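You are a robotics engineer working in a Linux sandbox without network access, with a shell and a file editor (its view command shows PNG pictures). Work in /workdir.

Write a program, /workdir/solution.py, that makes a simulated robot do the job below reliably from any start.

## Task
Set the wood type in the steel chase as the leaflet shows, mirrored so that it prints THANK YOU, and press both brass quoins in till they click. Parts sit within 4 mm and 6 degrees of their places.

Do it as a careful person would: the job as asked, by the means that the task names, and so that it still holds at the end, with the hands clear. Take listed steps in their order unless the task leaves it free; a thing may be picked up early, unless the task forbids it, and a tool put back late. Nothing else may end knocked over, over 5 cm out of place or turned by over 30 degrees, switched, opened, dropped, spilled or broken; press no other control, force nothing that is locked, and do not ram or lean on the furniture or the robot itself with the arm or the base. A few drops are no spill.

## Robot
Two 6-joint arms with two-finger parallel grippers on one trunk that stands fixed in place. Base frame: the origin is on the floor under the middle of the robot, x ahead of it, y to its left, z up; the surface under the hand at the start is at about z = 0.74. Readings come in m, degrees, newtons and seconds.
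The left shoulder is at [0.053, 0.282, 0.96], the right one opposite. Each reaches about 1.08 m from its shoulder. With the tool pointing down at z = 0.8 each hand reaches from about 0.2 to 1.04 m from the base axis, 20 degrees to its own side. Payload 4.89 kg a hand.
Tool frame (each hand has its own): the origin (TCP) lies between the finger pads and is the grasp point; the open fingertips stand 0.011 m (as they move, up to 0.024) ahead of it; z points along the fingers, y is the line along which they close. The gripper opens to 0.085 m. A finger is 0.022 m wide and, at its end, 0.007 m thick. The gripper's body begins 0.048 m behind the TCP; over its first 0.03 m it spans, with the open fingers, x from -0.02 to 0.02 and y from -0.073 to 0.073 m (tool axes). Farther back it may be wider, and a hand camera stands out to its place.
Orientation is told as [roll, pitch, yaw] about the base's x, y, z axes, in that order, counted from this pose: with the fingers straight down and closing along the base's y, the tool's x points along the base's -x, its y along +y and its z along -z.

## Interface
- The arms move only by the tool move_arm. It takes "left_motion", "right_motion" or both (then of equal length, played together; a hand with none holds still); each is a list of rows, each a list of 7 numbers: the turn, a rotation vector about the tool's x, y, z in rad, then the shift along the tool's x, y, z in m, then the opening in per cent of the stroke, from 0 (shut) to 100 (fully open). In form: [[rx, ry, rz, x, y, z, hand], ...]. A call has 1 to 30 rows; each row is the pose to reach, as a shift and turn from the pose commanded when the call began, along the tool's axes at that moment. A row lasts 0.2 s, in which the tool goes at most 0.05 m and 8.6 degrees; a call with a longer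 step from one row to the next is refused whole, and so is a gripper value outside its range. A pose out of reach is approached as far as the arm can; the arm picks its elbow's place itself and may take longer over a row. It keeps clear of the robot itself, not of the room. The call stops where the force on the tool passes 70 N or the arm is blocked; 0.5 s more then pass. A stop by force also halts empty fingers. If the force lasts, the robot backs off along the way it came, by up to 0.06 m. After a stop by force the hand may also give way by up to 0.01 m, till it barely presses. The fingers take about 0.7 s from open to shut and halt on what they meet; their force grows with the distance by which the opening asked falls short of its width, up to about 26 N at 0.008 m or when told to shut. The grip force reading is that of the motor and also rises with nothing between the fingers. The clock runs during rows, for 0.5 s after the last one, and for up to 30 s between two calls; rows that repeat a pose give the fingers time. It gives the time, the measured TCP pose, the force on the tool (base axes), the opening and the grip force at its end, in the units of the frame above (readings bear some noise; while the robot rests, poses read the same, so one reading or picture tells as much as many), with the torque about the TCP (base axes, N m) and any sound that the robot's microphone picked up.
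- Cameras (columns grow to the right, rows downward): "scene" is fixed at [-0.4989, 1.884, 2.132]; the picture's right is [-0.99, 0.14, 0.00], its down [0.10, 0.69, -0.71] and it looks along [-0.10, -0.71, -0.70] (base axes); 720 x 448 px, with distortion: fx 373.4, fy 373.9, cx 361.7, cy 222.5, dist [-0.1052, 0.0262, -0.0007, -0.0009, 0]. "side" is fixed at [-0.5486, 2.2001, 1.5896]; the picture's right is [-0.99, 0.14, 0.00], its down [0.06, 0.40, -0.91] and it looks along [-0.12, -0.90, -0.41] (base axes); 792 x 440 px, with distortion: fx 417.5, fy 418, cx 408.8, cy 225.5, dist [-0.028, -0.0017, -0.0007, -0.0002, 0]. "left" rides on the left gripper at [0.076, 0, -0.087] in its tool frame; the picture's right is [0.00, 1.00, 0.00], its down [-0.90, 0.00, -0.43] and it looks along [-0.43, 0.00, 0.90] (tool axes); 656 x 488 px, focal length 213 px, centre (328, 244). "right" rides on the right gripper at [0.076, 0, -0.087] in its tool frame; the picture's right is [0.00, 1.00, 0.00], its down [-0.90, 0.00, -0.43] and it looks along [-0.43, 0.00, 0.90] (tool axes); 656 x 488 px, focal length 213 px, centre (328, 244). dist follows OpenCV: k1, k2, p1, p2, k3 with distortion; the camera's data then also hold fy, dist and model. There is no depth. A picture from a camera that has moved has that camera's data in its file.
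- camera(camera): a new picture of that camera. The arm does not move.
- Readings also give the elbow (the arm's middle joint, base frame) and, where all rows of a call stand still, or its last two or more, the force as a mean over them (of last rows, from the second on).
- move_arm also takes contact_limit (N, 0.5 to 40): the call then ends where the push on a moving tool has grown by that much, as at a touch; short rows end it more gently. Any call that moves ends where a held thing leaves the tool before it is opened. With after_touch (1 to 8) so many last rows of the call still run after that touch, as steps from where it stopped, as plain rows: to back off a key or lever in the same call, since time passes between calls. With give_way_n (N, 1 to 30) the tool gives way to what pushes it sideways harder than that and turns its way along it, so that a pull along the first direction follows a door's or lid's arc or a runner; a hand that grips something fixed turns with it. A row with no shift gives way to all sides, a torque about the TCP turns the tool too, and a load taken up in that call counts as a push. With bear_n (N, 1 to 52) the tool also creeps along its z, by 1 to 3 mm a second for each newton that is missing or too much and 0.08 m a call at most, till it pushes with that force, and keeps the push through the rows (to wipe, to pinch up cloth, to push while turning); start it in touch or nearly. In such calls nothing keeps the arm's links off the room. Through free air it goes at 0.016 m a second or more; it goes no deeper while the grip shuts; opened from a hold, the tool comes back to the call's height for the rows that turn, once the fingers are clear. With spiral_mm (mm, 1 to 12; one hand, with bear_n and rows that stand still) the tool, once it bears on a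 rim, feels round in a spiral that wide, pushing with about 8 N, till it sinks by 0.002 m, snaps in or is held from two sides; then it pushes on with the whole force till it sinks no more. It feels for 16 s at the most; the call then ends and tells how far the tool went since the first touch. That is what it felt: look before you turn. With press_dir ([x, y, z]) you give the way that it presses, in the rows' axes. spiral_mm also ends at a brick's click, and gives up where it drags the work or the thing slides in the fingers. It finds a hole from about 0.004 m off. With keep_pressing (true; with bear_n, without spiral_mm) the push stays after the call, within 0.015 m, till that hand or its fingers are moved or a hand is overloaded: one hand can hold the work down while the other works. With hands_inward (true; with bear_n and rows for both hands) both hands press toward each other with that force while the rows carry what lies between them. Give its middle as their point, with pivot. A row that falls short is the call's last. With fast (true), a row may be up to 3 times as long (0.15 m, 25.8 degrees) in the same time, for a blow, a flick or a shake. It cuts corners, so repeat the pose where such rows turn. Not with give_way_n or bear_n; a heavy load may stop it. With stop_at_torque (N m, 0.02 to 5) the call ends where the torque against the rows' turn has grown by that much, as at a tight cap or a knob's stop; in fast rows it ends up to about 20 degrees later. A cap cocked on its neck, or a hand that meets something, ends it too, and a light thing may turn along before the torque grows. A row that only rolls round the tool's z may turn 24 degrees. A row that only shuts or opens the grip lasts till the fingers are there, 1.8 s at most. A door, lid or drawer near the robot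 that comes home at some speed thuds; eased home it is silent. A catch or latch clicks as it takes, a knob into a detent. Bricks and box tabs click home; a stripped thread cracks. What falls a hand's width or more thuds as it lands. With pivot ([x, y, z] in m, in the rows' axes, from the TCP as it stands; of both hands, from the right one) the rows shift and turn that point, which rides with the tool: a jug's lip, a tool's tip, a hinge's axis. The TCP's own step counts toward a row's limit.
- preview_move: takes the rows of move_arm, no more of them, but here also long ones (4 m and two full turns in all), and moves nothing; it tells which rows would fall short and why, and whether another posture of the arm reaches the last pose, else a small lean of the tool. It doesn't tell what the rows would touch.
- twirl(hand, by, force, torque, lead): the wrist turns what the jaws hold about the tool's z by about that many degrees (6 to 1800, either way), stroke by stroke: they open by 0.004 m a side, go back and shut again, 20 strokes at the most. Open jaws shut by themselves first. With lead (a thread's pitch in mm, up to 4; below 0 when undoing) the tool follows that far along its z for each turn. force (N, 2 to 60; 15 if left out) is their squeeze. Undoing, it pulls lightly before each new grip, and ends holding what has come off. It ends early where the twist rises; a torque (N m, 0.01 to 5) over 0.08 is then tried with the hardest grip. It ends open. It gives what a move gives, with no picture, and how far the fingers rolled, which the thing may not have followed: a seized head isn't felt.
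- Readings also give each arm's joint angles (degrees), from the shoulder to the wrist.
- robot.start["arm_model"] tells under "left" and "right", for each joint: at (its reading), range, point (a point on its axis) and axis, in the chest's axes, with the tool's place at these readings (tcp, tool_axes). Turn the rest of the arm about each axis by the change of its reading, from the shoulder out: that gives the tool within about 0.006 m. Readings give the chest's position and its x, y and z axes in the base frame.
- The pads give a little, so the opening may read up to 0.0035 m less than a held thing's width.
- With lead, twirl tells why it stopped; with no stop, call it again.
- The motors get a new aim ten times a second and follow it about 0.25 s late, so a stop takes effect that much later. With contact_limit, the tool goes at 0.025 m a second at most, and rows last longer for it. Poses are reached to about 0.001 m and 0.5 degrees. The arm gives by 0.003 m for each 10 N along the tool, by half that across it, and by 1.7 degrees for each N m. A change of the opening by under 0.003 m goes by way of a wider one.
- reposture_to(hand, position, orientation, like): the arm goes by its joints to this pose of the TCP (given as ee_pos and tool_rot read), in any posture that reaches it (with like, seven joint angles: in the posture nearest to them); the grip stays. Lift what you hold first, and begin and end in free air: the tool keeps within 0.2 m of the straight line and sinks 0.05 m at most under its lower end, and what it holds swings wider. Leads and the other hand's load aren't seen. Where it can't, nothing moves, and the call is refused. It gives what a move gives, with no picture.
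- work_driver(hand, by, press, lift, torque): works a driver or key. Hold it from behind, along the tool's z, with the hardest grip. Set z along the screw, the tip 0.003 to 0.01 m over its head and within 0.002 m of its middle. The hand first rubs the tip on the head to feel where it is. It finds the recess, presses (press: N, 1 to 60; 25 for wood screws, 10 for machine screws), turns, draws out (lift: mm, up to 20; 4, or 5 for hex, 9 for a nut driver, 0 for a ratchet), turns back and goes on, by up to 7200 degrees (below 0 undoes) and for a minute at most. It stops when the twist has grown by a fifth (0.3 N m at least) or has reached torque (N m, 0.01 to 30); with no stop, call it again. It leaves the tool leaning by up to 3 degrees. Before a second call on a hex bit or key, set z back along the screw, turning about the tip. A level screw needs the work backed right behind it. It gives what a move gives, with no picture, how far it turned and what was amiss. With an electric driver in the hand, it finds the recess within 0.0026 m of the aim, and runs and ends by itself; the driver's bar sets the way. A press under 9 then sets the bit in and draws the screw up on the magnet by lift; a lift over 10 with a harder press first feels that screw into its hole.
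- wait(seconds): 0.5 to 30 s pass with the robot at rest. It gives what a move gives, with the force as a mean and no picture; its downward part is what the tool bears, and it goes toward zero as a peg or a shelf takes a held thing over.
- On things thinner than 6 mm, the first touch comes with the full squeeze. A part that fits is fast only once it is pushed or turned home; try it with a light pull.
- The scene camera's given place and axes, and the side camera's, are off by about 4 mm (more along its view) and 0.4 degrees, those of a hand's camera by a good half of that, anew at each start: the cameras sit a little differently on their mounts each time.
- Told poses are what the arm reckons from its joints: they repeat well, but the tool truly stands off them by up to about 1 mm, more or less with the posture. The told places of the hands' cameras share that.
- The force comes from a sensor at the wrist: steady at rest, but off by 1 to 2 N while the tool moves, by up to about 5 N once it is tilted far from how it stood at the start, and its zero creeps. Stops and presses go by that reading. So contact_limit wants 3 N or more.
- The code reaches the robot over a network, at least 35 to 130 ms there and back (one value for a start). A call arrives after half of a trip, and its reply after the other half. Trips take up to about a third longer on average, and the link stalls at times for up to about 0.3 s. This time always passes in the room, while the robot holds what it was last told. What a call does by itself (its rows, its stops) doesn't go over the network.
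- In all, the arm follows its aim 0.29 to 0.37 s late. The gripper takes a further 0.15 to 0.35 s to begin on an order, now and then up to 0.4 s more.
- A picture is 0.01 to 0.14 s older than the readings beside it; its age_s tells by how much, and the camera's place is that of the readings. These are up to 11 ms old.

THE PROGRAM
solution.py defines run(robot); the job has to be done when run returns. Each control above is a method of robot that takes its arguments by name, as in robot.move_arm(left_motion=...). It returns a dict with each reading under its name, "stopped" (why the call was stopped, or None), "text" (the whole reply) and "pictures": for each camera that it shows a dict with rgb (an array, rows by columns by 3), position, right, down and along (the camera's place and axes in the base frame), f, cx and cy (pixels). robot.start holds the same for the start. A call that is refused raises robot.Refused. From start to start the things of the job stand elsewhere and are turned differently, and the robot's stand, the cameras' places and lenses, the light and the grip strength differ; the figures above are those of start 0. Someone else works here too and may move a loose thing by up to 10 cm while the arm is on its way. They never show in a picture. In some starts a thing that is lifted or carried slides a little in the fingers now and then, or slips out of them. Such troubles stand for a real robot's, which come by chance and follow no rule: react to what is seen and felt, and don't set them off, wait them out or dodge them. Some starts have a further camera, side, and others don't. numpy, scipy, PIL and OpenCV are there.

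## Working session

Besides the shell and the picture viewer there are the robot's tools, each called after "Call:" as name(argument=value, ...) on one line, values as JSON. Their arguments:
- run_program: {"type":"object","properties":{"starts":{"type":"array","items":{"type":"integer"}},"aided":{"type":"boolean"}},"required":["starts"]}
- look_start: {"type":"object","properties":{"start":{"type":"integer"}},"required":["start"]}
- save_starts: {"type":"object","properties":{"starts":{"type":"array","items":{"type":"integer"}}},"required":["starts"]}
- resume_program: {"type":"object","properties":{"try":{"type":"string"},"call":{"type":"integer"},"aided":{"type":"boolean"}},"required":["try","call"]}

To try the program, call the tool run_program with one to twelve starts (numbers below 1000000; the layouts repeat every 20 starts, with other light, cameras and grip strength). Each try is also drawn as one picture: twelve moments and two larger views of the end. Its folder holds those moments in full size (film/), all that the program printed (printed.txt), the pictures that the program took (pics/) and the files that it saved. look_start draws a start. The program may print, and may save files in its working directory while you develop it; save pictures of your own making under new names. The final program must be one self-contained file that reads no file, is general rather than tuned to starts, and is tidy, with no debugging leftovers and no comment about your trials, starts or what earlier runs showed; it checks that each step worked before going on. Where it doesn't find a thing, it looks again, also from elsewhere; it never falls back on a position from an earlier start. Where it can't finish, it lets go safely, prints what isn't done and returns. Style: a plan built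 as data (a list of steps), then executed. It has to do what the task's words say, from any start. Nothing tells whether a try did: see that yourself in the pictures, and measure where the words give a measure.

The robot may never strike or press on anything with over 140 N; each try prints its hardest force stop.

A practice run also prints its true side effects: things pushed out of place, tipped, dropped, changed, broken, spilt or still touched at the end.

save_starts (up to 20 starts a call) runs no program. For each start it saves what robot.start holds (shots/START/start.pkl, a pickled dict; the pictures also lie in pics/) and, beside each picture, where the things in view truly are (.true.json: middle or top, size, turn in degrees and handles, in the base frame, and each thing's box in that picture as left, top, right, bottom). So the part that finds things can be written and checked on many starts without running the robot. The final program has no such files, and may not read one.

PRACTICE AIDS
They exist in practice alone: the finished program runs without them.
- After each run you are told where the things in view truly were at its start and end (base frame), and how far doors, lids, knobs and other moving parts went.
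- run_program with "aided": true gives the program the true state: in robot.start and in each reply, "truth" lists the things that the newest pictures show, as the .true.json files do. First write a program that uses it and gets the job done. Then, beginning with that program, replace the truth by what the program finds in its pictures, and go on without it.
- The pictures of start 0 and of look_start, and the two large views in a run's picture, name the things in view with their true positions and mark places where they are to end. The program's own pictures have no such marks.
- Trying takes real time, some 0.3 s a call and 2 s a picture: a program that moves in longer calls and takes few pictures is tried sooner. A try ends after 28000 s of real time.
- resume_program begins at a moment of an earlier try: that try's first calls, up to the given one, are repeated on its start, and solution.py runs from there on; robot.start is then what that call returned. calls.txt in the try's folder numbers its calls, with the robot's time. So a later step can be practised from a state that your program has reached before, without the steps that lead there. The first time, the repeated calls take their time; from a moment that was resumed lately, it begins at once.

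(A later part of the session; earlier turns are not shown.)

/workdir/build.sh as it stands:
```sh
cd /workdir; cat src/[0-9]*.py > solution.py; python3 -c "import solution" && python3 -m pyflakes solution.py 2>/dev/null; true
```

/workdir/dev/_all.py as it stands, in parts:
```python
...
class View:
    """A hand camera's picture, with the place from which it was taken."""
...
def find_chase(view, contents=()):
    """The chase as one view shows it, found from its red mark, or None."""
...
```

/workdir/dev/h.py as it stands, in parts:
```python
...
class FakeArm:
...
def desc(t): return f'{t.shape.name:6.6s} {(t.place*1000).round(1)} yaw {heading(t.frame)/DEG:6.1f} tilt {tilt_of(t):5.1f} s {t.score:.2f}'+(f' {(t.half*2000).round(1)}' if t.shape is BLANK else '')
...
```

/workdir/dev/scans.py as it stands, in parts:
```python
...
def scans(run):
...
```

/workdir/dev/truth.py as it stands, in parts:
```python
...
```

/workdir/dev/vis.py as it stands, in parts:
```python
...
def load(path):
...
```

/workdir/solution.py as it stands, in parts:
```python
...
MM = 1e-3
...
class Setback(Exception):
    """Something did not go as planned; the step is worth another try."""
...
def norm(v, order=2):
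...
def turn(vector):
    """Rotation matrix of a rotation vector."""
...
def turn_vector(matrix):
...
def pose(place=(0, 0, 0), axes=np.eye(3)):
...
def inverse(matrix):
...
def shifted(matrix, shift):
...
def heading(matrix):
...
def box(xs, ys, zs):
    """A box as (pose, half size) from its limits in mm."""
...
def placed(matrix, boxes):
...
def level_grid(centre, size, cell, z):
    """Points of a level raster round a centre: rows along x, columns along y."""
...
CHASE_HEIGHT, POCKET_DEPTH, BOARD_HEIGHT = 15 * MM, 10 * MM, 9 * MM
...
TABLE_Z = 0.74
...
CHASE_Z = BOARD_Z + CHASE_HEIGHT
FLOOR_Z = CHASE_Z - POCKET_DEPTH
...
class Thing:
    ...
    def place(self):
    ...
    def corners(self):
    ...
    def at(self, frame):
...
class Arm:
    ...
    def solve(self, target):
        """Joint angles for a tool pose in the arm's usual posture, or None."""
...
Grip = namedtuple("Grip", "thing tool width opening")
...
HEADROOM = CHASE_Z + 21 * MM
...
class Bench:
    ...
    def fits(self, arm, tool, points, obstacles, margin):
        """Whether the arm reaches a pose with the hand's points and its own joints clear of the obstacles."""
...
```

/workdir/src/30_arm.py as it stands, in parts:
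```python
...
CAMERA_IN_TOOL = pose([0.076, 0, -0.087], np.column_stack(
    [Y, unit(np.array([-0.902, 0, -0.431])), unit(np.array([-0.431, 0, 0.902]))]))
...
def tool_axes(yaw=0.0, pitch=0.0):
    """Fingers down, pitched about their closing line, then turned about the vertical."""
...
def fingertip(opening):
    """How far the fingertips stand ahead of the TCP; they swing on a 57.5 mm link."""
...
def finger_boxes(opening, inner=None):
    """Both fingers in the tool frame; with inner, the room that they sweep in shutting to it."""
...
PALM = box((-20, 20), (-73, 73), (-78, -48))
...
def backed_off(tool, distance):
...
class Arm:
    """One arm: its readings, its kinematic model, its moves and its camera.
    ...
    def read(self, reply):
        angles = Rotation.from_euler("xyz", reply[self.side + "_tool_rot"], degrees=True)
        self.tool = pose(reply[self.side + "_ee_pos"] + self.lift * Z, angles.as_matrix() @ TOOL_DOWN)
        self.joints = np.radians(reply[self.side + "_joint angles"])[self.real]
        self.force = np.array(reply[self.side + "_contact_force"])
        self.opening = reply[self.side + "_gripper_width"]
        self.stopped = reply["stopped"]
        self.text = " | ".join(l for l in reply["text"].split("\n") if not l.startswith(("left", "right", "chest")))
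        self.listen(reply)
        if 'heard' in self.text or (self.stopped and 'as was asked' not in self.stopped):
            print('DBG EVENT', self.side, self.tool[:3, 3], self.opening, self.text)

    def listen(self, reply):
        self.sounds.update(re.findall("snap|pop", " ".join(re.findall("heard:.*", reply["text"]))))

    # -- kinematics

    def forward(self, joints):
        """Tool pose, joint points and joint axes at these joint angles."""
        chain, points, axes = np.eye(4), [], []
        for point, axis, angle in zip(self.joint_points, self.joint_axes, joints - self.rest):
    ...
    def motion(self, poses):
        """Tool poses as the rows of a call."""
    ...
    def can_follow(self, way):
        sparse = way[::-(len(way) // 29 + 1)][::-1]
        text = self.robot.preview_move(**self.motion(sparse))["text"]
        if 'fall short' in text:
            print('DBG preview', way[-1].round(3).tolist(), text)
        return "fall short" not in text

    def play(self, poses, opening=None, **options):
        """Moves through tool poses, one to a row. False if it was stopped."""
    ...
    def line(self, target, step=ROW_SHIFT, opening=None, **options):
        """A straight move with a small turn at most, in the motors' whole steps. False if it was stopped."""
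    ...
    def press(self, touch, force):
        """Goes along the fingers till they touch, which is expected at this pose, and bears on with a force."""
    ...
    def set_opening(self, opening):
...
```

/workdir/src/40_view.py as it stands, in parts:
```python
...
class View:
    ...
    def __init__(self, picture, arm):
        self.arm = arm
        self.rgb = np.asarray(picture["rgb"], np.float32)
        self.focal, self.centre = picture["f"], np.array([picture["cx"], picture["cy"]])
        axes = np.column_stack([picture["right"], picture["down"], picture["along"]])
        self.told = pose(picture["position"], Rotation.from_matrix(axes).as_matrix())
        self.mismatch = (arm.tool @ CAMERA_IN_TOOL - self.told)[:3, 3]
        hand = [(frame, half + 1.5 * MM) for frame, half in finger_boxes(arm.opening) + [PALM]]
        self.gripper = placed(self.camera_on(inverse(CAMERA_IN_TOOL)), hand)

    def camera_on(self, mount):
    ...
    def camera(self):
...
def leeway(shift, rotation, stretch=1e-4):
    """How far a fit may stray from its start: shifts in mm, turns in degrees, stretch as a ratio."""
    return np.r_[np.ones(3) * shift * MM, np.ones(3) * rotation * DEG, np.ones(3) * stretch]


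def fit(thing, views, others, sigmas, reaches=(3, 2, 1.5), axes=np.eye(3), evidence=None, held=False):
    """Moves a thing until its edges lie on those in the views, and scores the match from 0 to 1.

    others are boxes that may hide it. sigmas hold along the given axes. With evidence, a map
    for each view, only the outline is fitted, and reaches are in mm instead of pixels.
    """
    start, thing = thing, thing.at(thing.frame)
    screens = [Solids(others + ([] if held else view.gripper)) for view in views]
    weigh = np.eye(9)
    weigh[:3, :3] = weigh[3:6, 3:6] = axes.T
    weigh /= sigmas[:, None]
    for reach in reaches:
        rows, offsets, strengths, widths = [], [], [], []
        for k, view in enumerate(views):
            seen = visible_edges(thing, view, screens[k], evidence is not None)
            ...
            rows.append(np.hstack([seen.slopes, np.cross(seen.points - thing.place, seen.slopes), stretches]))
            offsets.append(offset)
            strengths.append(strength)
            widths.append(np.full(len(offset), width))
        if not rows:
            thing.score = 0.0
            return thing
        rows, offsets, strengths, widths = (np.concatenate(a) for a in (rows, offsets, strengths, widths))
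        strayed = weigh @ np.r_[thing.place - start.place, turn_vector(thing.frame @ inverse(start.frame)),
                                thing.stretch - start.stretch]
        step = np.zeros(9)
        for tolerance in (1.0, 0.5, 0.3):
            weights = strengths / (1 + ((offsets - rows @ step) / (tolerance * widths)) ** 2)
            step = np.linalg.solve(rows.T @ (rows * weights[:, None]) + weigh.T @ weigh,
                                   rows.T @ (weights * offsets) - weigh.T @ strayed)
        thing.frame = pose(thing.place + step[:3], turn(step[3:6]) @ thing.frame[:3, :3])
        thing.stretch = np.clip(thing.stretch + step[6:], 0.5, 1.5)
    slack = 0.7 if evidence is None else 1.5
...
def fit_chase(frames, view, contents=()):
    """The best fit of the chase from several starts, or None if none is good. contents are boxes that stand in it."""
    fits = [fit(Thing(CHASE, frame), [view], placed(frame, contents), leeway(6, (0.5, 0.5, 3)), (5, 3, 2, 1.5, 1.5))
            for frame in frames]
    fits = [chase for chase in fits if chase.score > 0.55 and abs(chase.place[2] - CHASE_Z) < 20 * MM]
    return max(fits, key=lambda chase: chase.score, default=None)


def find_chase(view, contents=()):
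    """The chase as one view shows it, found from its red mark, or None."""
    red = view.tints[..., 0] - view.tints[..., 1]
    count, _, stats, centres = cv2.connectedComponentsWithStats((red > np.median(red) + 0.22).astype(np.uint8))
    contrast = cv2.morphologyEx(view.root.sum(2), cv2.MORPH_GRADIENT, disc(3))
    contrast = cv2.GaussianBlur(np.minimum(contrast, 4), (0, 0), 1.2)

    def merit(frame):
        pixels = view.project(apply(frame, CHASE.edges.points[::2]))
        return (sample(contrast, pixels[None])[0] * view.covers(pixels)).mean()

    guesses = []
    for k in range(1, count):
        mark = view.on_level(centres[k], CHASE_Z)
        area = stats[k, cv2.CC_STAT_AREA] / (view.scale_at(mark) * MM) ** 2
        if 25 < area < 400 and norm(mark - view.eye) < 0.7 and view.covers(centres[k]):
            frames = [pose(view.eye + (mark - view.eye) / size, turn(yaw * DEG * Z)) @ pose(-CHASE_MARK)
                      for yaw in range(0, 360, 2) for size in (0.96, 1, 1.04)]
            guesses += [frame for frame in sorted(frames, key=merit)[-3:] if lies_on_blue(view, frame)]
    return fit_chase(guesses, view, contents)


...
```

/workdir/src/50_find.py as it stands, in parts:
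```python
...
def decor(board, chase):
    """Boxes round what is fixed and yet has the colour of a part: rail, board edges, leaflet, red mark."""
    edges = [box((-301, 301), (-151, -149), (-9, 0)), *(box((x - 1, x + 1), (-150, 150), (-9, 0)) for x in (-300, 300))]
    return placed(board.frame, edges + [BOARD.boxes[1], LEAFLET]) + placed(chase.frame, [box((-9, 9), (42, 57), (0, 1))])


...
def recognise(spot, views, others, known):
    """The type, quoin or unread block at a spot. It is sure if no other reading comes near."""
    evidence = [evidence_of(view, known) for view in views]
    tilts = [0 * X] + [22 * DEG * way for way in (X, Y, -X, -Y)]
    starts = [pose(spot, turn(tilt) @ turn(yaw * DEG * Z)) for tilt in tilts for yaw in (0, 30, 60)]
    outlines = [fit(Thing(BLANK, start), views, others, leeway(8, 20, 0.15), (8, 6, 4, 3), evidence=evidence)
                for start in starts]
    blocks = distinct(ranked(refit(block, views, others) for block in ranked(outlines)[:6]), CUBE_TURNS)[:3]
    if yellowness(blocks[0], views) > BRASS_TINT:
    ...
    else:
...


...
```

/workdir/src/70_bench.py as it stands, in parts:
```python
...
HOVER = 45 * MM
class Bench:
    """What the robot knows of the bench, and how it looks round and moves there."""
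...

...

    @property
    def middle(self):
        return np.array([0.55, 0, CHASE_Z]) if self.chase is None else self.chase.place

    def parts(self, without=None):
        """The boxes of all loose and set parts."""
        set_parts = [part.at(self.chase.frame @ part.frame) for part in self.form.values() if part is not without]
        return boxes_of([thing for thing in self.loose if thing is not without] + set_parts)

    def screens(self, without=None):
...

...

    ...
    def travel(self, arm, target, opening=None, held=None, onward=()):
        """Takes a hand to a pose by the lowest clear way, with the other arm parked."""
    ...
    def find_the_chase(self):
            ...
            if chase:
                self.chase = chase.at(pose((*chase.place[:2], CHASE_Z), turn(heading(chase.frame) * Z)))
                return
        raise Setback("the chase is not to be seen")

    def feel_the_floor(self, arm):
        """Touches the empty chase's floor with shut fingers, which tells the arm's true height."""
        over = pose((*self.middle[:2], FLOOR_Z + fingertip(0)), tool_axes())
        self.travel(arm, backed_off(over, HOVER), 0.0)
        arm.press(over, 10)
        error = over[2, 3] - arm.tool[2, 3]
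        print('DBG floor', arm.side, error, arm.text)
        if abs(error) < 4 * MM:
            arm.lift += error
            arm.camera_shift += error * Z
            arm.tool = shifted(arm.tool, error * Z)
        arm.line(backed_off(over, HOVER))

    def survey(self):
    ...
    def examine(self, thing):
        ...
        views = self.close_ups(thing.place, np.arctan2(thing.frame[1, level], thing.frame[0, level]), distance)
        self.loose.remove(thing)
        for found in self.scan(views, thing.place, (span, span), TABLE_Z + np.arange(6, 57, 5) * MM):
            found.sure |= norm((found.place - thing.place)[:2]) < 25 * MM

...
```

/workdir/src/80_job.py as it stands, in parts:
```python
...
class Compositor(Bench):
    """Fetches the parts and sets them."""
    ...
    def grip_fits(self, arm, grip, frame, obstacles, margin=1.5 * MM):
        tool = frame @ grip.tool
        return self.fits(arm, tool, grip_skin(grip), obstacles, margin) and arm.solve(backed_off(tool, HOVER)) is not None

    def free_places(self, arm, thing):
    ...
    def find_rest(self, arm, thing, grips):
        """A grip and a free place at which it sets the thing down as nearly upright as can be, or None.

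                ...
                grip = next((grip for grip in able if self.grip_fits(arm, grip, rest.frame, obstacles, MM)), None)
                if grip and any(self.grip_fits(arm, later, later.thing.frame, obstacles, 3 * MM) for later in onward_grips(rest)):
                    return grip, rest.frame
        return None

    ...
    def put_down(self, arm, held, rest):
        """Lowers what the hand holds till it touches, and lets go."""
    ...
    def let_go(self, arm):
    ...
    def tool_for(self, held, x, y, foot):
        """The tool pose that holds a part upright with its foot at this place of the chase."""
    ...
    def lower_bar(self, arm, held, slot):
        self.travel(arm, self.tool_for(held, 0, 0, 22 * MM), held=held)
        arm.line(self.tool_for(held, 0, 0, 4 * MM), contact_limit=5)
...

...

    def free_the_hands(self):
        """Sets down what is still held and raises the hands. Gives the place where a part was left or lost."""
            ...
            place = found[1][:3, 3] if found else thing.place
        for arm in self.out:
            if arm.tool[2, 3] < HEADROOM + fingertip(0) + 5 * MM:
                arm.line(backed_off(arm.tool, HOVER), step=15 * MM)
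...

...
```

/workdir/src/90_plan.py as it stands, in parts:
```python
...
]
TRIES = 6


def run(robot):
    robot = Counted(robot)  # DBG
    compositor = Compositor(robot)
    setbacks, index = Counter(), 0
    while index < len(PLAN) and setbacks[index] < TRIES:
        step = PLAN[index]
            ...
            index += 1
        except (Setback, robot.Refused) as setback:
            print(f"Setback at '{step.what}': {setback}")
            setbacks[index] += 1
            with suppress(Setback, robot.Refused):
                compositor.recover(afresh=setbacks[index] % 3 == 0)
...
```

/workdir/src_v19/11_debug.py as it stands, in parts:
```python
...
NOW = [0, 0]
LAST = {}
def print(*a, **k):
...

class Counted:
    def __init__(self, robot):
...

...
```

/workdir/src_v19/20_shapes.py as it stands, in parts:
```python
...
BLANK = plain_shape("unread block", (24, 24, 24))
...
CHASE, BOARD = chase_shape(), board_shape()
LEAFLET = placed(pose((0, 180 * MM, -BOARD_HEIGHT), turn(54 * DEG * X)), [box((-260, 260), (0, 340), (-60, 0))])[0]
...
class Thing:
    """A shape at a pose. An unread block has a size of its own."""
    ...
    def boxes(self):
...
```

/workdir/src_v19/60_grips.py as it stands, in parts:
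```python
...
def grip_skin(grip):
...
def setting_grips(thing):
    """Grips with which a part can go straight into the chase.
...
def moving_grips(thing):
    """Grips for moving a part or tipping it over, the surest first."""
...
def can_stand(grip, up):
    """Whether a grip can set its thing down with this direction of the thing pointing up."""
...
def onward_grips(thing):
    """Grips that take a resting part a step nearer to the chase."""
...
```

```bash
cd /workdir && awk '/^\[660 /,/^\[718 /' runs/025_start19/dbg.txt | cut -c1-360 | head -30; cat dev/scans.py; cat dev/h.py
```

```text
[660 747] DBG EVENT chaos drop U [0.471 0.098 0.825]
[660 747] Setback at 'set the U': chaos
[678 770] DBG found U      [456.7  94.7 759.2] yaw   37.9 up [ 0. -0.  1.] s 0.81 True [0.458 0.093 0.756]
[681 775] DBG chase chase  [538.6  -0.9 764.9] yaw  -89.9 up [0. 0. 1.] s 0.76 False
[681 775] DBG STEP set the U
[681 775] DBG plan U      [456.7  94.7 759.2] yaw   37.9 up [ 0. -0.  1.] s 0.81 True left [[-0.0, 1.0, 0.0, 0.0], [1.0, 0.0, 0.0, 0.0], [0.0, 0.0, -1.0, 0.023], [0.0, 0.0, 0.0, 1.0]] 0.03679999740350684 [[0.789, -0.615, 0.0, 0.399], [0.615, 0.789, -0.0, 0.099], [0.0, 0.0, 1.0, 0.75], [0.0, 0.0, 0.0, 1.0]]
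[687 781] DBG pick U      [456.6  94.5 759. ] yaw   37.8 up [-0. -0.  1.] s 0.87 True [-0.1 -0.1 -0.2]
[687 781] DBG latest 0.76
[691 786] DBG closed 0.0244 0.024799997403506836 [-0.6  0.4 -0.8] [-0.1  0.1  0.8]
[695 791] DBG EVENT chaos drop U [0.399 0.099 0.785]
[695 791] Setback at 'set the U': chaos
[715 813] DBG found U      [404.5  90.1 750.1] yaw   38.5 up [0. 0. 1.] s 0.77 True [0.413 0.081 0.746]
[718 818] DBG chase chase  [538.6  -1.  765. ] yaw  -89.9 up [0. 0. 1.] s 0.77 False
exec(open('/workdir/dev/h.py').read())
SH={**TYPE,'bar':BAR,'quoin':QUOIN,'unread block':BLANK}
def scans(run):
    out=[]
    with open(f'/workdir/runs/{run}/scans.pkl','rb') as f:
        while True:
            try: out.append(pickle.load(f))
            except EOFError: return out
_idx={}
def pic_index(run):
    if run not in _idx:
        fs=[f for f in glob.glob(f'/workdir/runs/{run}/pics/*.json') if re.search(r'(left|right)\.json',f)]
        fs.sort(key=lambda f:int(os.path.basename(f).split('_')[0]))
        _idx[run]=(fs,np.array([json.load(open(f))['position'] for f in fs]))
    return _idx[run]
def restore(run,s):
    fs,P=pic_index(run); views=[]
    for side,told,opening in s['views']:
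        A=FakeArm(side); A.camera_shift,A.mount,A.grey=s['arms'][side]; A.opening=opening
        d=np.linalg.norm(P-told[:3,3],axis=1); ks=np.flatnonzero(d<=d.min()+1e-7)
        k=min(ks,key=lambda k:abs(int(os.path.basename(fs[k]).split('_')[0])-s['call']*1.06))
        v=View(load(fs[k].replace('.json','.png')),A); v.file=os.path.basename(fs[k]); views.append(v)
    un=lambda p:Thing(SH[p[0]],p[1],p[2],p[3],p[4])
    B=Compositor.__new__(Compositor); B.chase,B.board=Thing(CHASE,s['chase']),Thing(BOARD,s['board'])
    B.loose=[un(p) for p in s['loose']]; B.form={Slot(SH[k[0]],k[1],k[2]):un(p) for k,p in s['form']}
    return B,views
def at_call(run,call): 
    s=min(scans(run),key=lambda s:abs(s['call']-call)); return (s,*restore(run,s))
def truth_near(s,r=0.08):
    seen={}
    for T in s['truth']:
        for t in T or []:
            if norm((np.array(t['centre'])-s['args'][0])[:2])<r: seen[(t['name'],tuple(t['centre']))]=t
    return [(t['name'],t['centre'],t['yaw'],t['tilt']) for t in seen.values()]
def show(views,things,centre,size=90,scale=3,cols=5,name='o'):
    cv2.imwrite(f'/workdir/dev/{name}.png',tile([draw(v,things,centre,size,scale) for v in views],cols)[...,::-1])
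"""offline harness"""
import sys,glob,json,pickle,time,re,os
sys.path.insert(0,'/workdir/dev')
src=''.join(open(f).read() for f in sorted(glob.glob('/workdir/src/[0-9]*.py')) if 'debug' not in f)+'\ndef describe(t): return desc(t)\n'
open('/workdir/dev/_all.py','w').write(src)
exec(compile(src,'/workdir/dev/_all.py','exec'))
from vis import load,save,rect
from truth import truth
np.set_printoptions(precision=2,suppress=True,linewidth=200)
class FakeArm:
    def __init__(s,side): s.side=side; s.mount=np.eye(4); s.grey=np.zeros(2); s.opening=0.085; s.lift=0; s.camera_shift=np.zeros(3); s.tool=np.eye(4); s.sign=1 if side=='left' else -1
def views_of(run,arm): return [View(load(f),arm) for f in sorted(glob.glob(f'/workdir/runs/{run}/pics/*_{arm.side}.png'))]
def draw(view,things,centre=None,size=60,scale=4,others=[]):
    im=np.clip(view.rgb,0,255).astype(np.uint8)
    if centre is None: o=np.zeros(2); im=cv2.resize(im,None,fx=scale,fy=scale,interpolation=cv2.INTER_CUBIC)
    else:
        o=np.round(view.project(centre)-size/2)
        im=cv2.warpAffine(im,np.array([[scale,0,-o[0]*scale+(scale-1)/2],[0,scale,-o[1]*scale+(scale-1)/2]],float),(size*scale,size*scale),flags=cv2.INTER_CUBIC)
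    for t in things:
        s=visible_edges(t,view,Solids(others))
        for p in s.pixels: cv2.circle(im,tuple(np.round((p-o)*scale+(scale-1)/2).astype(int)),1,(0,255,0),-1)
    return im
def tile(ims,cols):
    ims=list(ims)
    while len(ims)%cols: ims.append(ims[0]*0)
    return np.vstack([np.hstack(ims[i:i+cols]) for i in range(0,len(ims),cols)])
def setup(s):
    d=pickle.load(open('/workdir/dev/cal.pkl','rb'))[s]; allv=[]
    for side in ('left','right'):
        A=FakeArm(side); A.mount,A.grey,cf=d[side]; allv+=views_of(f'006_start{s}',A)[1:]
    return allv,Thing(CHASE,cf),Thing(BOARD,d['board'])
def tilt_of(t): return np.degrees(np.arccos(np.clip(t.frame[2,2],-1,1)))
def desc(t): return f'{t.shape.name:6.6s} {(t.place*1000).round(1)} yaw {heading(t.frame)/DEG:6.1f} tilt {tilt_of(t):5.1f} s {t.score:.2f}'+(f' {(t.half*2000).round(1)}' if t.shape is BLANK else '')
def session(run,shifts=None):
    """calibrated fake arms, chase, board of a run; views by picture number"""
    arms={}; allv=[]; c=None
    for side in ('left','right'):
        A=arms[side]=FakeArm(side)
        if shifts: A.camera_shift=shifts[side]
        fs=sorted(glob.glob(f'/workdir/runs/{run}/pics/*_{side}.png'),key=lambda f:int(os.path.basename(f).split('_')[0]))
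        vs=[View(load(f),A) for f in fs[1:11 if side=='left' else 10]]
        if c is None: c=find_chase(vs.pop(0))
        c=calibrate(A,vs,c,0.3*MM); allv+=vs
    b=find_board(allv,c)
    files={int(os.path.basename(f).split('_')[0]):f for f in glob.glob(f'/workdir/runs/{run}/pics/*.png') if 'left' in f or 'right' in f}
    def get(n,opening=0.085):
        A=arms['left' if 'left' in files[n] else 'right']; A.opening=opening
        return View(load(files[n]),A)
    get.arms=arms
    return c,b,sorted(files),get,files
def near_pics(files,point,dist=0.2):
    out=[]
    for n in sorted(files):
        d=json.load(open(files[n].replace('.png','.json')))
        r=np.array(point)-d['position']
        if np.linalg.norm(r)<dist and unit(r)@d['along']>0.85: out.append(n)
    return out
```

```bash
cd /workdir && cat > dev/t9.py <<'EOF'
exec(open('/workdir/dev/scans.py').read())
for s in scans('025_start19'):
    if 660<s['call']<800:
        print(s['call'], s['args'][0], [(p[0],(p[1][:3,3]*1000).round(0).tolist(),p[4]) for p in s['loose']])
        print('   board', s['board'][:3,3])
EOF
python3 dev/t9.py
```

```text
678 [0.47 0.1  0.76] [('E', [659.0, -227.0, 759.0], np.True_), ('L', [578.0, 224.0, 759.0], np.True_), ('flower', [572.0, -284.0, 759.0], np.True_), ('quoin', [726.0, 197.0, 756.0], False), ('quoin', [536.0, 263.0, 759.0], False)]
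   board [ 0.6  -0.    0.75]
687 [0.46 0.09 0.76] [('E', [659.0, -227.0, 759.0], np.True_), ('L', [578.0, 224.0, 759.0], np.True_), ('flower', [572.0, -284.0, 759.0], np.True_), ('quoin', [726.0, 197.0, 756.0], False), ('quoin', [536.0, 263.0, 759.0], False), ('U', [457.0, 95.0, 759.0], np.True_)]
   board [ 0.6  -0.    0.75]
715 [0.4  0.1  0.76] [('E', [659.0, -227.0, 759.0], np.True_), ('L', [578.0, 224.0, 759.0], np.True_), ('flower', [572.0, -284.0, 759.0], np.True_), ('quoin', [726.0, 197.0, 756.0], False), ('quoin', [536.0, 263.0, 759.0], False), ('U', [399.0, 99.0, 750.0], False)]
   board [ 0.6  -0.    0.75]
734 [0.4  0.09 0.75] [('E', [659.0, -227.0, 759.0], np.True_), ('L', [578.0, 224.0, 759.0], np.True_), ('flower', [572.0, -284.0, 759.0], np.True_), ('quoin', [726.0, 197.0, 756.0], False), ('quoin', [536.0, 263.0, 759.0], False), ('U', [399.0, 99.0, 750.0], False)]
   board [ 0.6  -0.    0.75]
795 [ 0.49 -0.    0.77] []
   board [ 0.6  -0.    0.75]
```

```bash
cd /workdir && cp -r src src_v25 && ls runs | awk -F_ '{print $1}' | sort | uniq -c | tail -20 && cat > dev/t10.py <<'EOF'
exec(open('/workdir/dev/h.py').read())
for d in sorted(glob.glob('/workdir/runs/02[0-5]_*'))+sorted(glob.glob('/workdir/runs/01[5-9]_*')):
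    fs=sorted(glob.glob(f'{d}/pics/*_left.png'),key=lambda f:int(os.path.basename(f).split('_')[0]))
    if len(fs)<12: continue
    A=FakeArm('left'); v=View(load(fs[1]),A); c=find_chase(v)
    print(os.path.basename(d), None if c is None else (desc(c)))
EOF
timeout 550 python3 dev/t10.py
```

```text
      8 006
      1 007
      1 008
      1 009
      3 010
      4 011
      1 012
      6 013
      1 014
      1 015
      6 016
     12 017
      1 018
      8 019
      1 020
      3 021
      2 022
      2 023
      1 024
      6 025
022_start10 chase  [ 539.8 -104.1  762.1] yaw  -90.1 tilt   0.5 s 0.81
022_start5 chase  [538.9  -1.  762.5] yaw  -90.0 tilt   0.2 s 0.98
023_start10 chase  [ 539.8 -104.1  762.1] yaw  -90.1 tilt   0.4 s 0.77
023_start5 chase  [538.8  -1.1 762.9] yaw  -90.0 tilt   0.2 s 0.98
024_start32 None
025_start11 chase  [541.8  48.8 761.8] yaw  -90.0 tilt   0.1 s 0.95
025_start12 chase  [537.4   2.6 759.6] yaw  -89.9 tilt   0.2 s 0.97
025_start14 chase  [ 541.3 -101.5  759.6] yaw  -89.9 tilt   0.3 s 0.94
025_start15 chase  [539.8  -1.7 761.4] yaw  -90.2 tilt   0.2 s 0.97
025_start16 chase  [540.5   0.5 765.1] yaw  -90.0 tilt   0.1 s 0.97
025_start19 chase  [535.9  -4.5 769.2] yaw  -90.1 tilt   0.2 s 0.97
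016_start0 chase  [536.5 -52.7 763.2] yaw  -89.9 tilt   0.0 s 0.96
016_start2 chase  [539.5  -4.2 762.1] yaw  -89.7 tilt   0.2 s 0.97
016_start3 chase  [536.7  -2.4 766.3] yaw  -90.0 tilt   0.1 s 0.98
016_start6 chase  [543.5  -1.4 758.6] yaw  -90.2 tilt   0.1 s 0.97
016_start8 chase  [541.2  -4.1 761.6] yaw  -90.3 tilt   0.1 s 0.98
016_start9 chase  [538.2   0.2 767.5] yaw  -90.2 tilt   0.2 s 0.98
017_start1 chase  [538.6  -1.8 766.2] yaw  -89.8 tilt   0.3 s 0.96
017_start24 chase  [541.8  -1.1 760.5] yaw  -90.0 tilt   0.1 s 0.98
017_start25 chase  [542.   -0.1 760.2] yaw  -89.9 tilt   0.1 s 0.98
017_start27 chase  [536.2 -52.1 766.3] yaw  -89.9 tilt   0.3 s 0.91
017_start30 chase  [ 539.2 -102.2  761.2] yaw  -90.3 tilt   0.3 s 0.86
017_start31 chase  [540.9  52.2 757.8] yaw  -89.9 tilt   0.1 s 0.95
017_start32 chase  [537.7  -1.2 764. ] yaw  -89.9 tilt   0.1 s 0.97
017_start33 chase  [539.7  47.6 763.5] yaw  -89.9 tilt   0.1 s 0.98
017_start34 chase  [ 538.5 -100.2  759. ] yaw  -89.9 tilt   0.3 s 0.91
017_start37 chase  [535.7  -2.1 761.3] yaw  -90.1 tilt   0.1 s 0.99
017_start38 chase  [538.6  -0.3 763. ] yaw  -90.2 tilt   0.2 s 0.97
017_start8 chase  [541.2  -4.1 761.4] yaw  -90.4 tilt   0.1 s 0.97
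019_start24 chase  [541.8  -1.1 760.5] yaw  -90.0 tilt   0.1 s 0.98
019_start30 chase  [ 539.1 -102.5  761.4] yaw  -90.3 tilt   0.4 s 0.85
019_start32 chase  [537.6  -1.5 763.7] yaw  -89.8 tilt   0.2 s 0.97
019_start33 chase  [539.7  47.6 763.5] yaw  -89.9 tilt   0.1 s 0.98
019_start35 chase  [540.3   1.8 762.1] yaw  -90.0 tilt   0.1 s 0.97
019_start36 chase  [538.4   0.6 763.8] yaw  -90.1 tilt   0.0 s 0.98
019_start37 chase  [535.9  -2.1 761.1] yaw  -90.1 tilt   0.1 s 0.98
019_start39 chase  [535.3   0.1 768.7] yaw  -90.1 tilt   0.1 s 0.98
```

```bash
cd /workdir && python3 - <<'EOF'
import re
def sub(path, old, new, count=1):
    s=open(path).read()
    assert s.count(old)>=1, (path, old)
    assert count!=1 or s.count(old)==1, (path, old, s.count(old))
    open(path,'w').write(s.replace(old,new))

# arm: debug lines out, height correction in
p='src/30_arm.py'
sub(p,'''        self.text = " | ".join(l for l in reply["text"].split("\\n") if not l.startswith(("left", "right", "chest")))
        self.listen(reply)
        if 'heard' in self.text or (self.stopped and 'as was asked' not in self.stopped):
            print('DBG EVENT', self.side, self.tool[:3, 3], self.opening, self.text)
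''','''        self.listen(reply)
''')
sub(p,'''        self.sounds.update(re.findall("snap|pop", " ".join(re.findall("heard:.*", reply["text"]))))
''','''        self.sounds.update(re.findall("snap|pop", " ".join(re.findall("heard:.*", reply["text"]))))

    def correct_height(self, error):
        self.lift += error
        self.camera_shift = self.camera_shift + error * Z
        self.tool = shifted(self.tool, error * Z)
''')
sub(p,'''        text = self.robot.preview_move(**self.motion(sparse))["text"]
        if 'fall short' in text:
            print('DBG preview', way[-1].round(3).tolist(), text)
        return "fall short" not in text
''','''        return "fall short" not in self.robot.preview_move(**self.motion(sparse))["text"]
''')

p='src/40_view.py'
sub(p,'''        hand = [(frame, half + 1.5 * MM) for frame, half in finger_boxes(arm.opening) + [PALM]]
        self.gripper = placed(self.camera_on(inverse(CAMERA_IN_TOOL)), hand)
''','''        self.hand = [(frame, half + 1.5 * MM) for frame, half in finger_boxes(arm.opening) + [PALM]]
''')
sub(p,'''    @property
    def eye(self):
        return self.camera[:3, 3]
''','''    @property
    def eye(self):
        return self.camera[:3, 3]

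    @property
    def gripper(self):
        """The boxes of the hand's own fingers and palm, which hide a part of the picture."""
        return placed(self.camera_on(inverse(CAMERA_IN_TOOL)), self.hand)
''')
sub(p,'abs(chase.place[2] - CHASE_Z) < 20 * MM]','abs(chase.place[2] - CHASE_Z) < 25 * MM]')
sub(p,'for size in (0.96, 1, 1.04)]','for size in (0.92, 0.96, 1, 1.04, 1.08)]')

p='src/70_bench.py'
sub(p,'''                self.chase = chase.at(pose((*chase.place[:2], CHASE_Z), turn(heading(chase.frame) * Z)))
''','''                height = chase.place[2] if self.board is None else CHASE_Z
                self.chase = chase.at(pose((*chase.place[:2], height), turn(heading(chase.frame) * Z)))
''')
sub(p,'''        """Touches the empty chase's floor with shut fingers, which tells the arm's true height."""
        over = pose((*self.middle[:2], FLOOR_Z + fingertip(0)), tool_axes())
        self.travel(arm, backed_off(over, HOVER), 0.0)
        arm.press(over, 10)
        error = over[2, 3] - arm.tool[2, 3]
        print('DBG floor', arm.side, error, arm.text)
        if abs(error) < 4 * MM:
            arm.lift += error
            arm.camera_shift += error * Z
            arm.tool = shifted(arm.tool, error * Z)
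        arm.line(backed_off(over, HOVER))
''','''        """Touches the empty chase's floor with shut fingers. From then on, that height counts as FLOOR_Z."""
        seen = pose(self.middle + (fingertip(0) - POCKET_DEPTH) * Z, tool_axes())
        self.travel(arm, backed_off(seen, HOVER), 0.0)
        arm.press(seen, 10)
        felt = arm.tool
        arm.line(backed_off(seen, HOVER))
        print('DBG floor', arm.side, seen[2, 3] - FLOOR_Z - fingertip(0), felt[2, 3] - FLOOR_Z - fingertip(0))
        if abs(felt[2, 3] - seen[2, 3]) > 7 * MM:
            raise Setback("the chase's floor is not felt where it is seen")
        error = FLOOR_Z + fingertip(0) - felt[2, 3]
        for uncorrected in self.arms[self.arms.index(arm):]:
            uncorrected.correct_height(error)
        self.chase = self.chase.at(shifted(self.chase.frame, error * Z))
''')
sub(p,'''        self.loose.remove(thing)
''','''        self.loose = [other for other in self.loose if norm((other.place - thing.place)[:2]) > 15 * MM]
''')
sub(p,"        print()\n","        print()  # DBG\n")
p='src/80_job.py'
s=open(p).read().replace('arm.text',"LAST['text']"); open(p,'w').write(s)
EOF
cat > src/89_debug.py <<'EOF'


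CHAOS = 0.0
OFFSET = 0.0
import random
_follow, _init, _read, _can = Arm.follow, Compositor.__init__, Arm.read, Arm.can_follow


def init(self, robot):
    _init(self, robot)
    LAST['c'] = self
    LAST['drops'] = Counter()
    random.seed(str(robot.start['left_ee_pos']) + str(robot.start['right_ee_pos']))


def read(self, reply):
    _read(self, reply)
    text = LAST['text'] = " | ".join(l for l in reply["text"].split("\n") if not l.startswith(("left", "right", "chest")))
    if 'heard' in text or (self.stopped and 'as was asked' not in self.stopped):
        print('DBG EVENT', self.side, self.tool[:3, 3], self.opening, text)


def can_follow(self, way):
    ok = _can(self, way)
    if not ok:
        print('DBG preview', way[-1].round(3).tolist(), LAST['reply']['text'])
    return ok


def follow(self, way, opening=None):
    c = LAST['c']
    if c.carried and c.carried[0] is self and len(way) > 3 and LAST['drops'][len(c.form)] < 2 and random.random() < CHAOS:
        LAST['drops'][len(c.form)] += 1
        k = random.randrange(1, len(way) - 1)
        _follow(self, way[:k], opening)
        self.play(way[k:k + 3], 60 * MM)
        self.set_opening(0.0)
        print('DBG EVENT chaos drop', c.carried[1].shape.name, self.tool[:3, 3])
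        raise Setback('chaos')
    return _follow(self, way, opening)


Arm.follow, Compositor.__init__, Arm.read, Arm.can_follow = follow, init, read, can_follow


import pickle
_scan, _vinit = Bench.scan, View.__init__


def vinit(self, picture, arm):
    _vinit(self, picture, arm)
    self.opening, self.truth = arm.opening, LAST['reply'].get('truth')


def scan(self, views, *args):
    pack = lambda t: (t.shape.name, t.frame, t.stretch, t.score, t.sure)
    with open('scans.pkl', 'ab') as f:
        pickle.dump(dict(call=NOW[0], views=[(v.arm.side, v.told, v.opening) for v in views], args=args, truth=[v.truth for v in views],
                         arms={a.side: (a.camera_shift, a.mount, a.grey) for a in self.arms}, loose=[pack(t) for t in self.loose],
                         form=[((s.shape.name, s.row, s.x), pack(t)) for s, t in self.form.items()], chase=self.chase.frame, board=self.board.frame), f)
    return _scan(self, views, *args)


Bench.scan, View.__init__ = scan, vinit
EOF
python3 - <<'EOF'
p='/workdir/src/11_debug.py'
s=open(p).read()
i=s.index('class Counted')
s=s[:i]+'''def offset(reply):
    """Pretends that the table stands higher by OFFSET."""
    reply = dict(reply)
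    up = lambda p: (np.array(p) + LAST['offset'] * Z).tolist()
    for key in ('left_ee_pos', 'right_ee_pos', 'chest position'):
        if key in reply:
            reply[key] = up(reply[key])
    reply['pictures'] = {k: {**p, 'position': up(p['position'])} for k, p in (reply.get('pictures') or {}).items()}
    return reply


class Counted:
    def __init__(self, robot):
        LAST['offset'] = OFFSET * (1 if round(robot.start['left_ee_pos'][0] * 1e4) % 2 else -1)
        print('DBG offset', LAST['offset'])
        self.robot, self.start, self.Refused = robot, offset(robot.start), robot.Refused

    def __getattr__(self, name):
        def call(**k):
            NOW[0] += 1
            reply = offset(getattr(self.robot, name)(**k))
            NOW[1] = reply.get('t', NOW[1])
            LAST['reply'] = reply
            return reply
        return call
'''
open(p,'w').write(s)
EOF
cat > final.sh <<'EOF'
cd /workdir; cat $(ls src/[0-9]*.py | grep -v debug) | grep -v DBG > solution.py; python3 -c "import solution" && python3 -m pyflakes solution.py; awk 'length>120{print FILENAME": "FNR": "length}' solution.py; true
EOF
sh final.sh; awk 'length>120' solution.py
```

```text
solution.py: 254: 124
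solution.py: 867: 121
solution.py: 1130: 122
solution.py: 1464: 122
solution.py: 1468: 125
solution.py: 1494: 130
                               " -80 -22 -50 -35 -57 -78 -46 -101 -24 -98 0 -70 24 -98 46 -101 57 -78 50 -35 80 -22", True),
    return placed(board.frame, edges + [BOARD.boxes[1], LEAFLET]) + placed(chase.frame, [box((-9, 9), (42, 57), (0, 1))])
    return setting_grips(thing)[:4] or [grip for grip in moving_grips(thing) if any(can_stand(grip, up) for up in better)]
        return self.fits(arm, tool, grip_skin(grip), obstacles, margin) and arm.solve(backed_off(tool, HOVER)) is not None
        grid = level_grid(self.middle[:2] + (-0.04, arm.sign * 0.15), (0.32, 0.44), 10 * MM, CHASE_Z - 2 * MM).reshape(-1, 3)
                if grip and any(self.grip_fits(arm, later, later.thing.frame, obstacles, 3 * MM) for later in onward_grips(rest)):
python3.13: No module named pyflakes
```

```bash
cd /workdir && cat > dev/ed.py <<'EOF'
def sub(path, old, new):
    s=open(path).read()
    assert s.count(old)==1, (path, old, s.count(old))
    open(path,'w').write(s.replace(old,new))
EOF
python3 - <<'EOF'
exec(open('/workdir/dev/ed.py').read())
sub('src/20_shapes.py','''-92 0"
                               " -80 -22 -50 -35 -57 -78 -46 -101 -24 -98 0 -70 24 -98 46 -101 57 -78 50 -35 80 -22", True),''','''-92 0"
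                               " -80 -22 -50 -35 -57 -78 -46 -101 -24 -98 0 -70 24 -98 46 -101 57 -78 50 -35"
                               " 80 -22", True),''')
sub('src/50_find.py','''    edges = [box((-301, 301), (-151, -149), (-9, 0)), *(box((x - 1, x + 1), (-150, 150), (-9, 0)) for x in (-300, 300))]
    return placed(board.frame, edges + [BOARD.boxes[1], LEAFLET]) + placed(chase.frame, [box((-9, 9), (42, 57), (0, 1))])
''','''    edges = [box((x - 1, x + 1), (-150, 150), (-9, 0)) for x in (-300, 300)] + [box((-301, 301), (-151, -149), (-9, 0))]
    mark = box((-9, 9), (42, 57), (0, 1))
    return placed(board.frame, edges + [BOARD.boxes[1], LEAFLET]) + placed(chase.frame, [mark])
''')
sub('src/60_grips.py','''    return setting_grips(thing)[:4] or [grip for grip in moving_grips(thing) if any(can_stand(grip, up) for up in better)]
''','''    return setting_grips(thing)[:4] or [grip for grip in moving_grips(thing)
                                        if any(can_stand(grip, up) for up in better)]
''')
p='src/80_job.py'
sub(p,'''        tool = frame @ grip.tool
        return self.fits(arm, tool, grip_skin(grip), obstacles, margin) and arm.solve(backed_off(tool, HOVER)) is not None
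''','''        """Whether the arm can come down into a grip on its thing at this pose."""
        tool = frame @ grip.tool
        return (self.fits(arm, tool, grip_skin(grip), obstacles, margin)
                and arm.solve(backed_off(tool, HOVER)) is not None)
''')
sub(p,'''        grid = level_grid(self.middle[:2] + (-0.04, arm.sign * 0.15), (0.32, 0.44), 10 * MM, CHASE_Z - 2 * MM).reshape(-1, 3)
''','''        centre = self.middle[:2] + (-0.04, arm.sign * 0.15)
        grid = level_grid(centre, (0.32, 0.44), 10 * MM, CHASE_Z - 2 * MM).reshape(-1, 3)
''')
sub(p,'''                if grip and any(self.grip_fits(arm, later, later.thing.frame, obstacles, 3 * MM) for later in onward_grips(rest)):
''','''                if grip and any(self.grip_fits(arm, later, later.thing.frame, obstacles, 3 * MM)
                                for later in onward_grips(rest)):
''')
sub('src/40_view.py','''"""The best fit of the chase from several starts, or None if none is good. contents are boxes that stand in it."""''','''"""The best fit of the chase from several guesses, or None if none is good. contents are boxes that stand in it."""''')
sub('src/40_view.py','"""How far a fit may stray from its start:','"""How far a fit may stray from its guess:')
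sub('src/40_view.py','start, thing = thing, thing.at(thing.frame)','guess, thing = thing, thing.at(thing.frame)')
sub('src/40_view.py','''thing.place - start.place, turn_vector(thing.frame @ inverse(start.frame)),
                                thing.stretch - start.stretch]''','''thing.place - guess.place, turn_vector(thing.frame @ inverse(guess.frame)),
                                thing.stretch - guess.stretch]''')
sub('src/50_find.py','''    starts = [pose(spot,''','''    frames = [pose(spot,''')
sub('src/50_find.py','''Thing(BLANK, start), views''','''Thing(BLANK, frame), views''')
sub('src/50_find.py','''for start in starts]''','''for frame in frames]''')
p='src/90_plan.py'
sub(p,'''    compositor = Compositor(robot)
''','''    compositor = Compositor(robot)
    troubles = (Setback, robot.Refused, *NUMERIC_ERRORS)
''')
sub(p,"TRIES = 6\n","TRIES = 6\nNUMERIC_ERRORS = (ArithmeticError, ValueError, IndexError, cv2.error)\n")
s=open(p).read().replace('(Setback, robot.Refused) as','troubles as').replace('suppress(Setback, robot.Refused)','suppress(*troubles)')
s=s.replace('''def run(robot):
''','''def run(robot):
    """Works through the plan. A step that fails is tried again, and so is any whose part has left its slot."""
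''')
open(p,'w').write(s)
EOF
cat > dev/unused.py <<'EOF'
import ast,re,collections
src=open('/workdir/solution.py').read(); tree=ast.parse(src)
words=collections.Counter()
for n in ast.walk(tree):
    if isinstance(n,ast.Name) and isinstance(n.ctx,ast.Load): words[n.id]+=1
    if isinstance(n,ast.Attribute) and isinstance(n.ctx,ast.Load): words[n.attr]+=1
for n in ast.walk(tree):
    if isinstance(n,(ast.FunctionDef,ast.ClassDef)) and not words[n.name] and not n.name.startswith('__'): print('unused def',n.name)
    if isinstance(n,ast.Attribute) and isinstance(n.ctx,ast.Store) and not words[n.attr]: print('unused attr',n.attr)
    if isinstance(n,ast.Name) and isinstance(n.ctx,ast.Store) and not words[n.id] and n.id!='_': print('unused name',n.id)
    if isinstance(n,(ast.Import,ast.ImportFrom)):
        for a in n.names:
            if not words[(a.asname or a.name)]: print('unused import',a.name)
    if isinstance(n,ast.FunctionDef):
        loads={m.id for m in ast.walk(n) if isinstance(m,ast.Name) and isinstance(m.ctx,ast.Load)}
        for a in n.args.args:
            if a.arg not in loads and a.arg!='self': print('unused arg',n.name,a.arg)
        for m in ast.walk(n):
            if isinstance(m,ast.Name) and isinstance(m.ctx,ast.Store) and m.id not in loads and m.id!='_': print('unused local',n.name,m.id)
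EOF
sh final.sh 2>&1 | grep -v pyflakes; python3 dev/unused.py; wc solution.py; grep -n "print" solution.py; sed -i 's/^OFFSET = .*/OFFSET = 0.015/' src/89_debug.py; sh build.sh; tail -32 solution.py
```

```text
unused def run
unused arg lower_bar slot
 1805 10833 86583 solution.py
767:    """Whether the board shows round a chase at this pose; round those printed on the leaflet it does not."""
1137:    """Slots from the right-hand wall on, as the robot sees it, which mirrors the line for printing."""
1793:            print(f"Setback at '{step.what}': {setback}")
1800:        print("THANK YOU is set and both quoins have clicked.")
1805:    print("Not done: " + "; ".join(step.what for step in PLAN[index:-1]))
    Step("take the hands away", Compositor.withdraw),
]
TRIES = 6
NUMERIC_ERRORS = (ArithmeticError, ValueError, IndexError, cv2.error)


def run(robot):
    """Works through the plan. A step that fails is tried again, and so is any whose part has left its slot."""
    robot = Counted(robot)  # DBG
    compositor = Compositor(robot)
    troubles = (Setback, robot.Refused, *NUMERIC_ERRORS)
    setbacks, index = Counter(), 0
    while index < len(PLAN) and setbacks[index] < TRIES:
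        step = PLAN[index]
        print('DBG STEP', step.what)
        try:
            step.action(compositor, *step.slots)
            index += 1
        except troubles as setback:
            print(f"Setback at '{step.what}': {setback}")
            setbacks[index] += 1
            with suppress(*troubles):
                compositor.recover(afresh=setbacks[index] % 3 == 0)
        empty = [k for k, step in enumerate(PLAN) if any(slot not in compositor.form for slot in step.slots)]
        index = min([index] + empty)
    if index == len(PLAN):
        print("THANK YOU is set and both quoins have clicked.")
        return
    for action in (compositor.free_the_hands, compositor.withdraw):
        with suppress(*troubles):
            action()
    print("Not done: " + "; ".join(step.what for step in PLAN[index:-1]))
```

```bash
cd /workdir && python3 - <<'EOF'
exec(open('/workdir/dev/ed.py').read())
p='src/80_job.py'
s=open(p).read()
i=s.index('    def free_the_hands(self):'); j=s.index('        for arm in self.out:\n            if arm.tool[2, 3] < HEADROOM')
s=s[:i]+'''    def set_aside(self, arm, held):
        """Puts a held part down in the open or, failing that, where it is. Gives that place."""
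        thing = held.at(arm.tool @ held.frame)
        grip = Grip(thing, inverse(held.frame), arm.opening, arm.opening + 10 * MM)
        with suppress(Setback):
            found = arm.opening > 10 * MM and self.find_rest(arm, thing, [grip])
            if found:
                self.put_down(arm, held, found[1])
                return found[1][:3, 3]
        thing = held.at(arm.tool @ held.frame)
        with suppress(Setback):
            if arm.opening > 10 * MM:
                arm.line(shifted(arm.tool, (TABLE_Z - thing.corners[:, 2].min()) * Z), step=4 * MM, contact_limit=4)
        self.let_go(arm)
        return thing.place

    def free_the_hands(self):
        """Sets down what is still held and raises the hands. Gives the place where a part was left or lost."""
        place = None if self.carried is None else self.set_aside(*self.carried)
'''+s[j:]
s=s.replace('self.tool_for(held, 0, 0,','self.tool_for(held, slot.x, 0,')
open(p,'w').write(s)
EOF
sh build.sh; grep -n "OFFSET =\|CHAOS =" solution.py
```

```text
1829:CHAOS = 0.0
1830:OFFSET = 0.015
```

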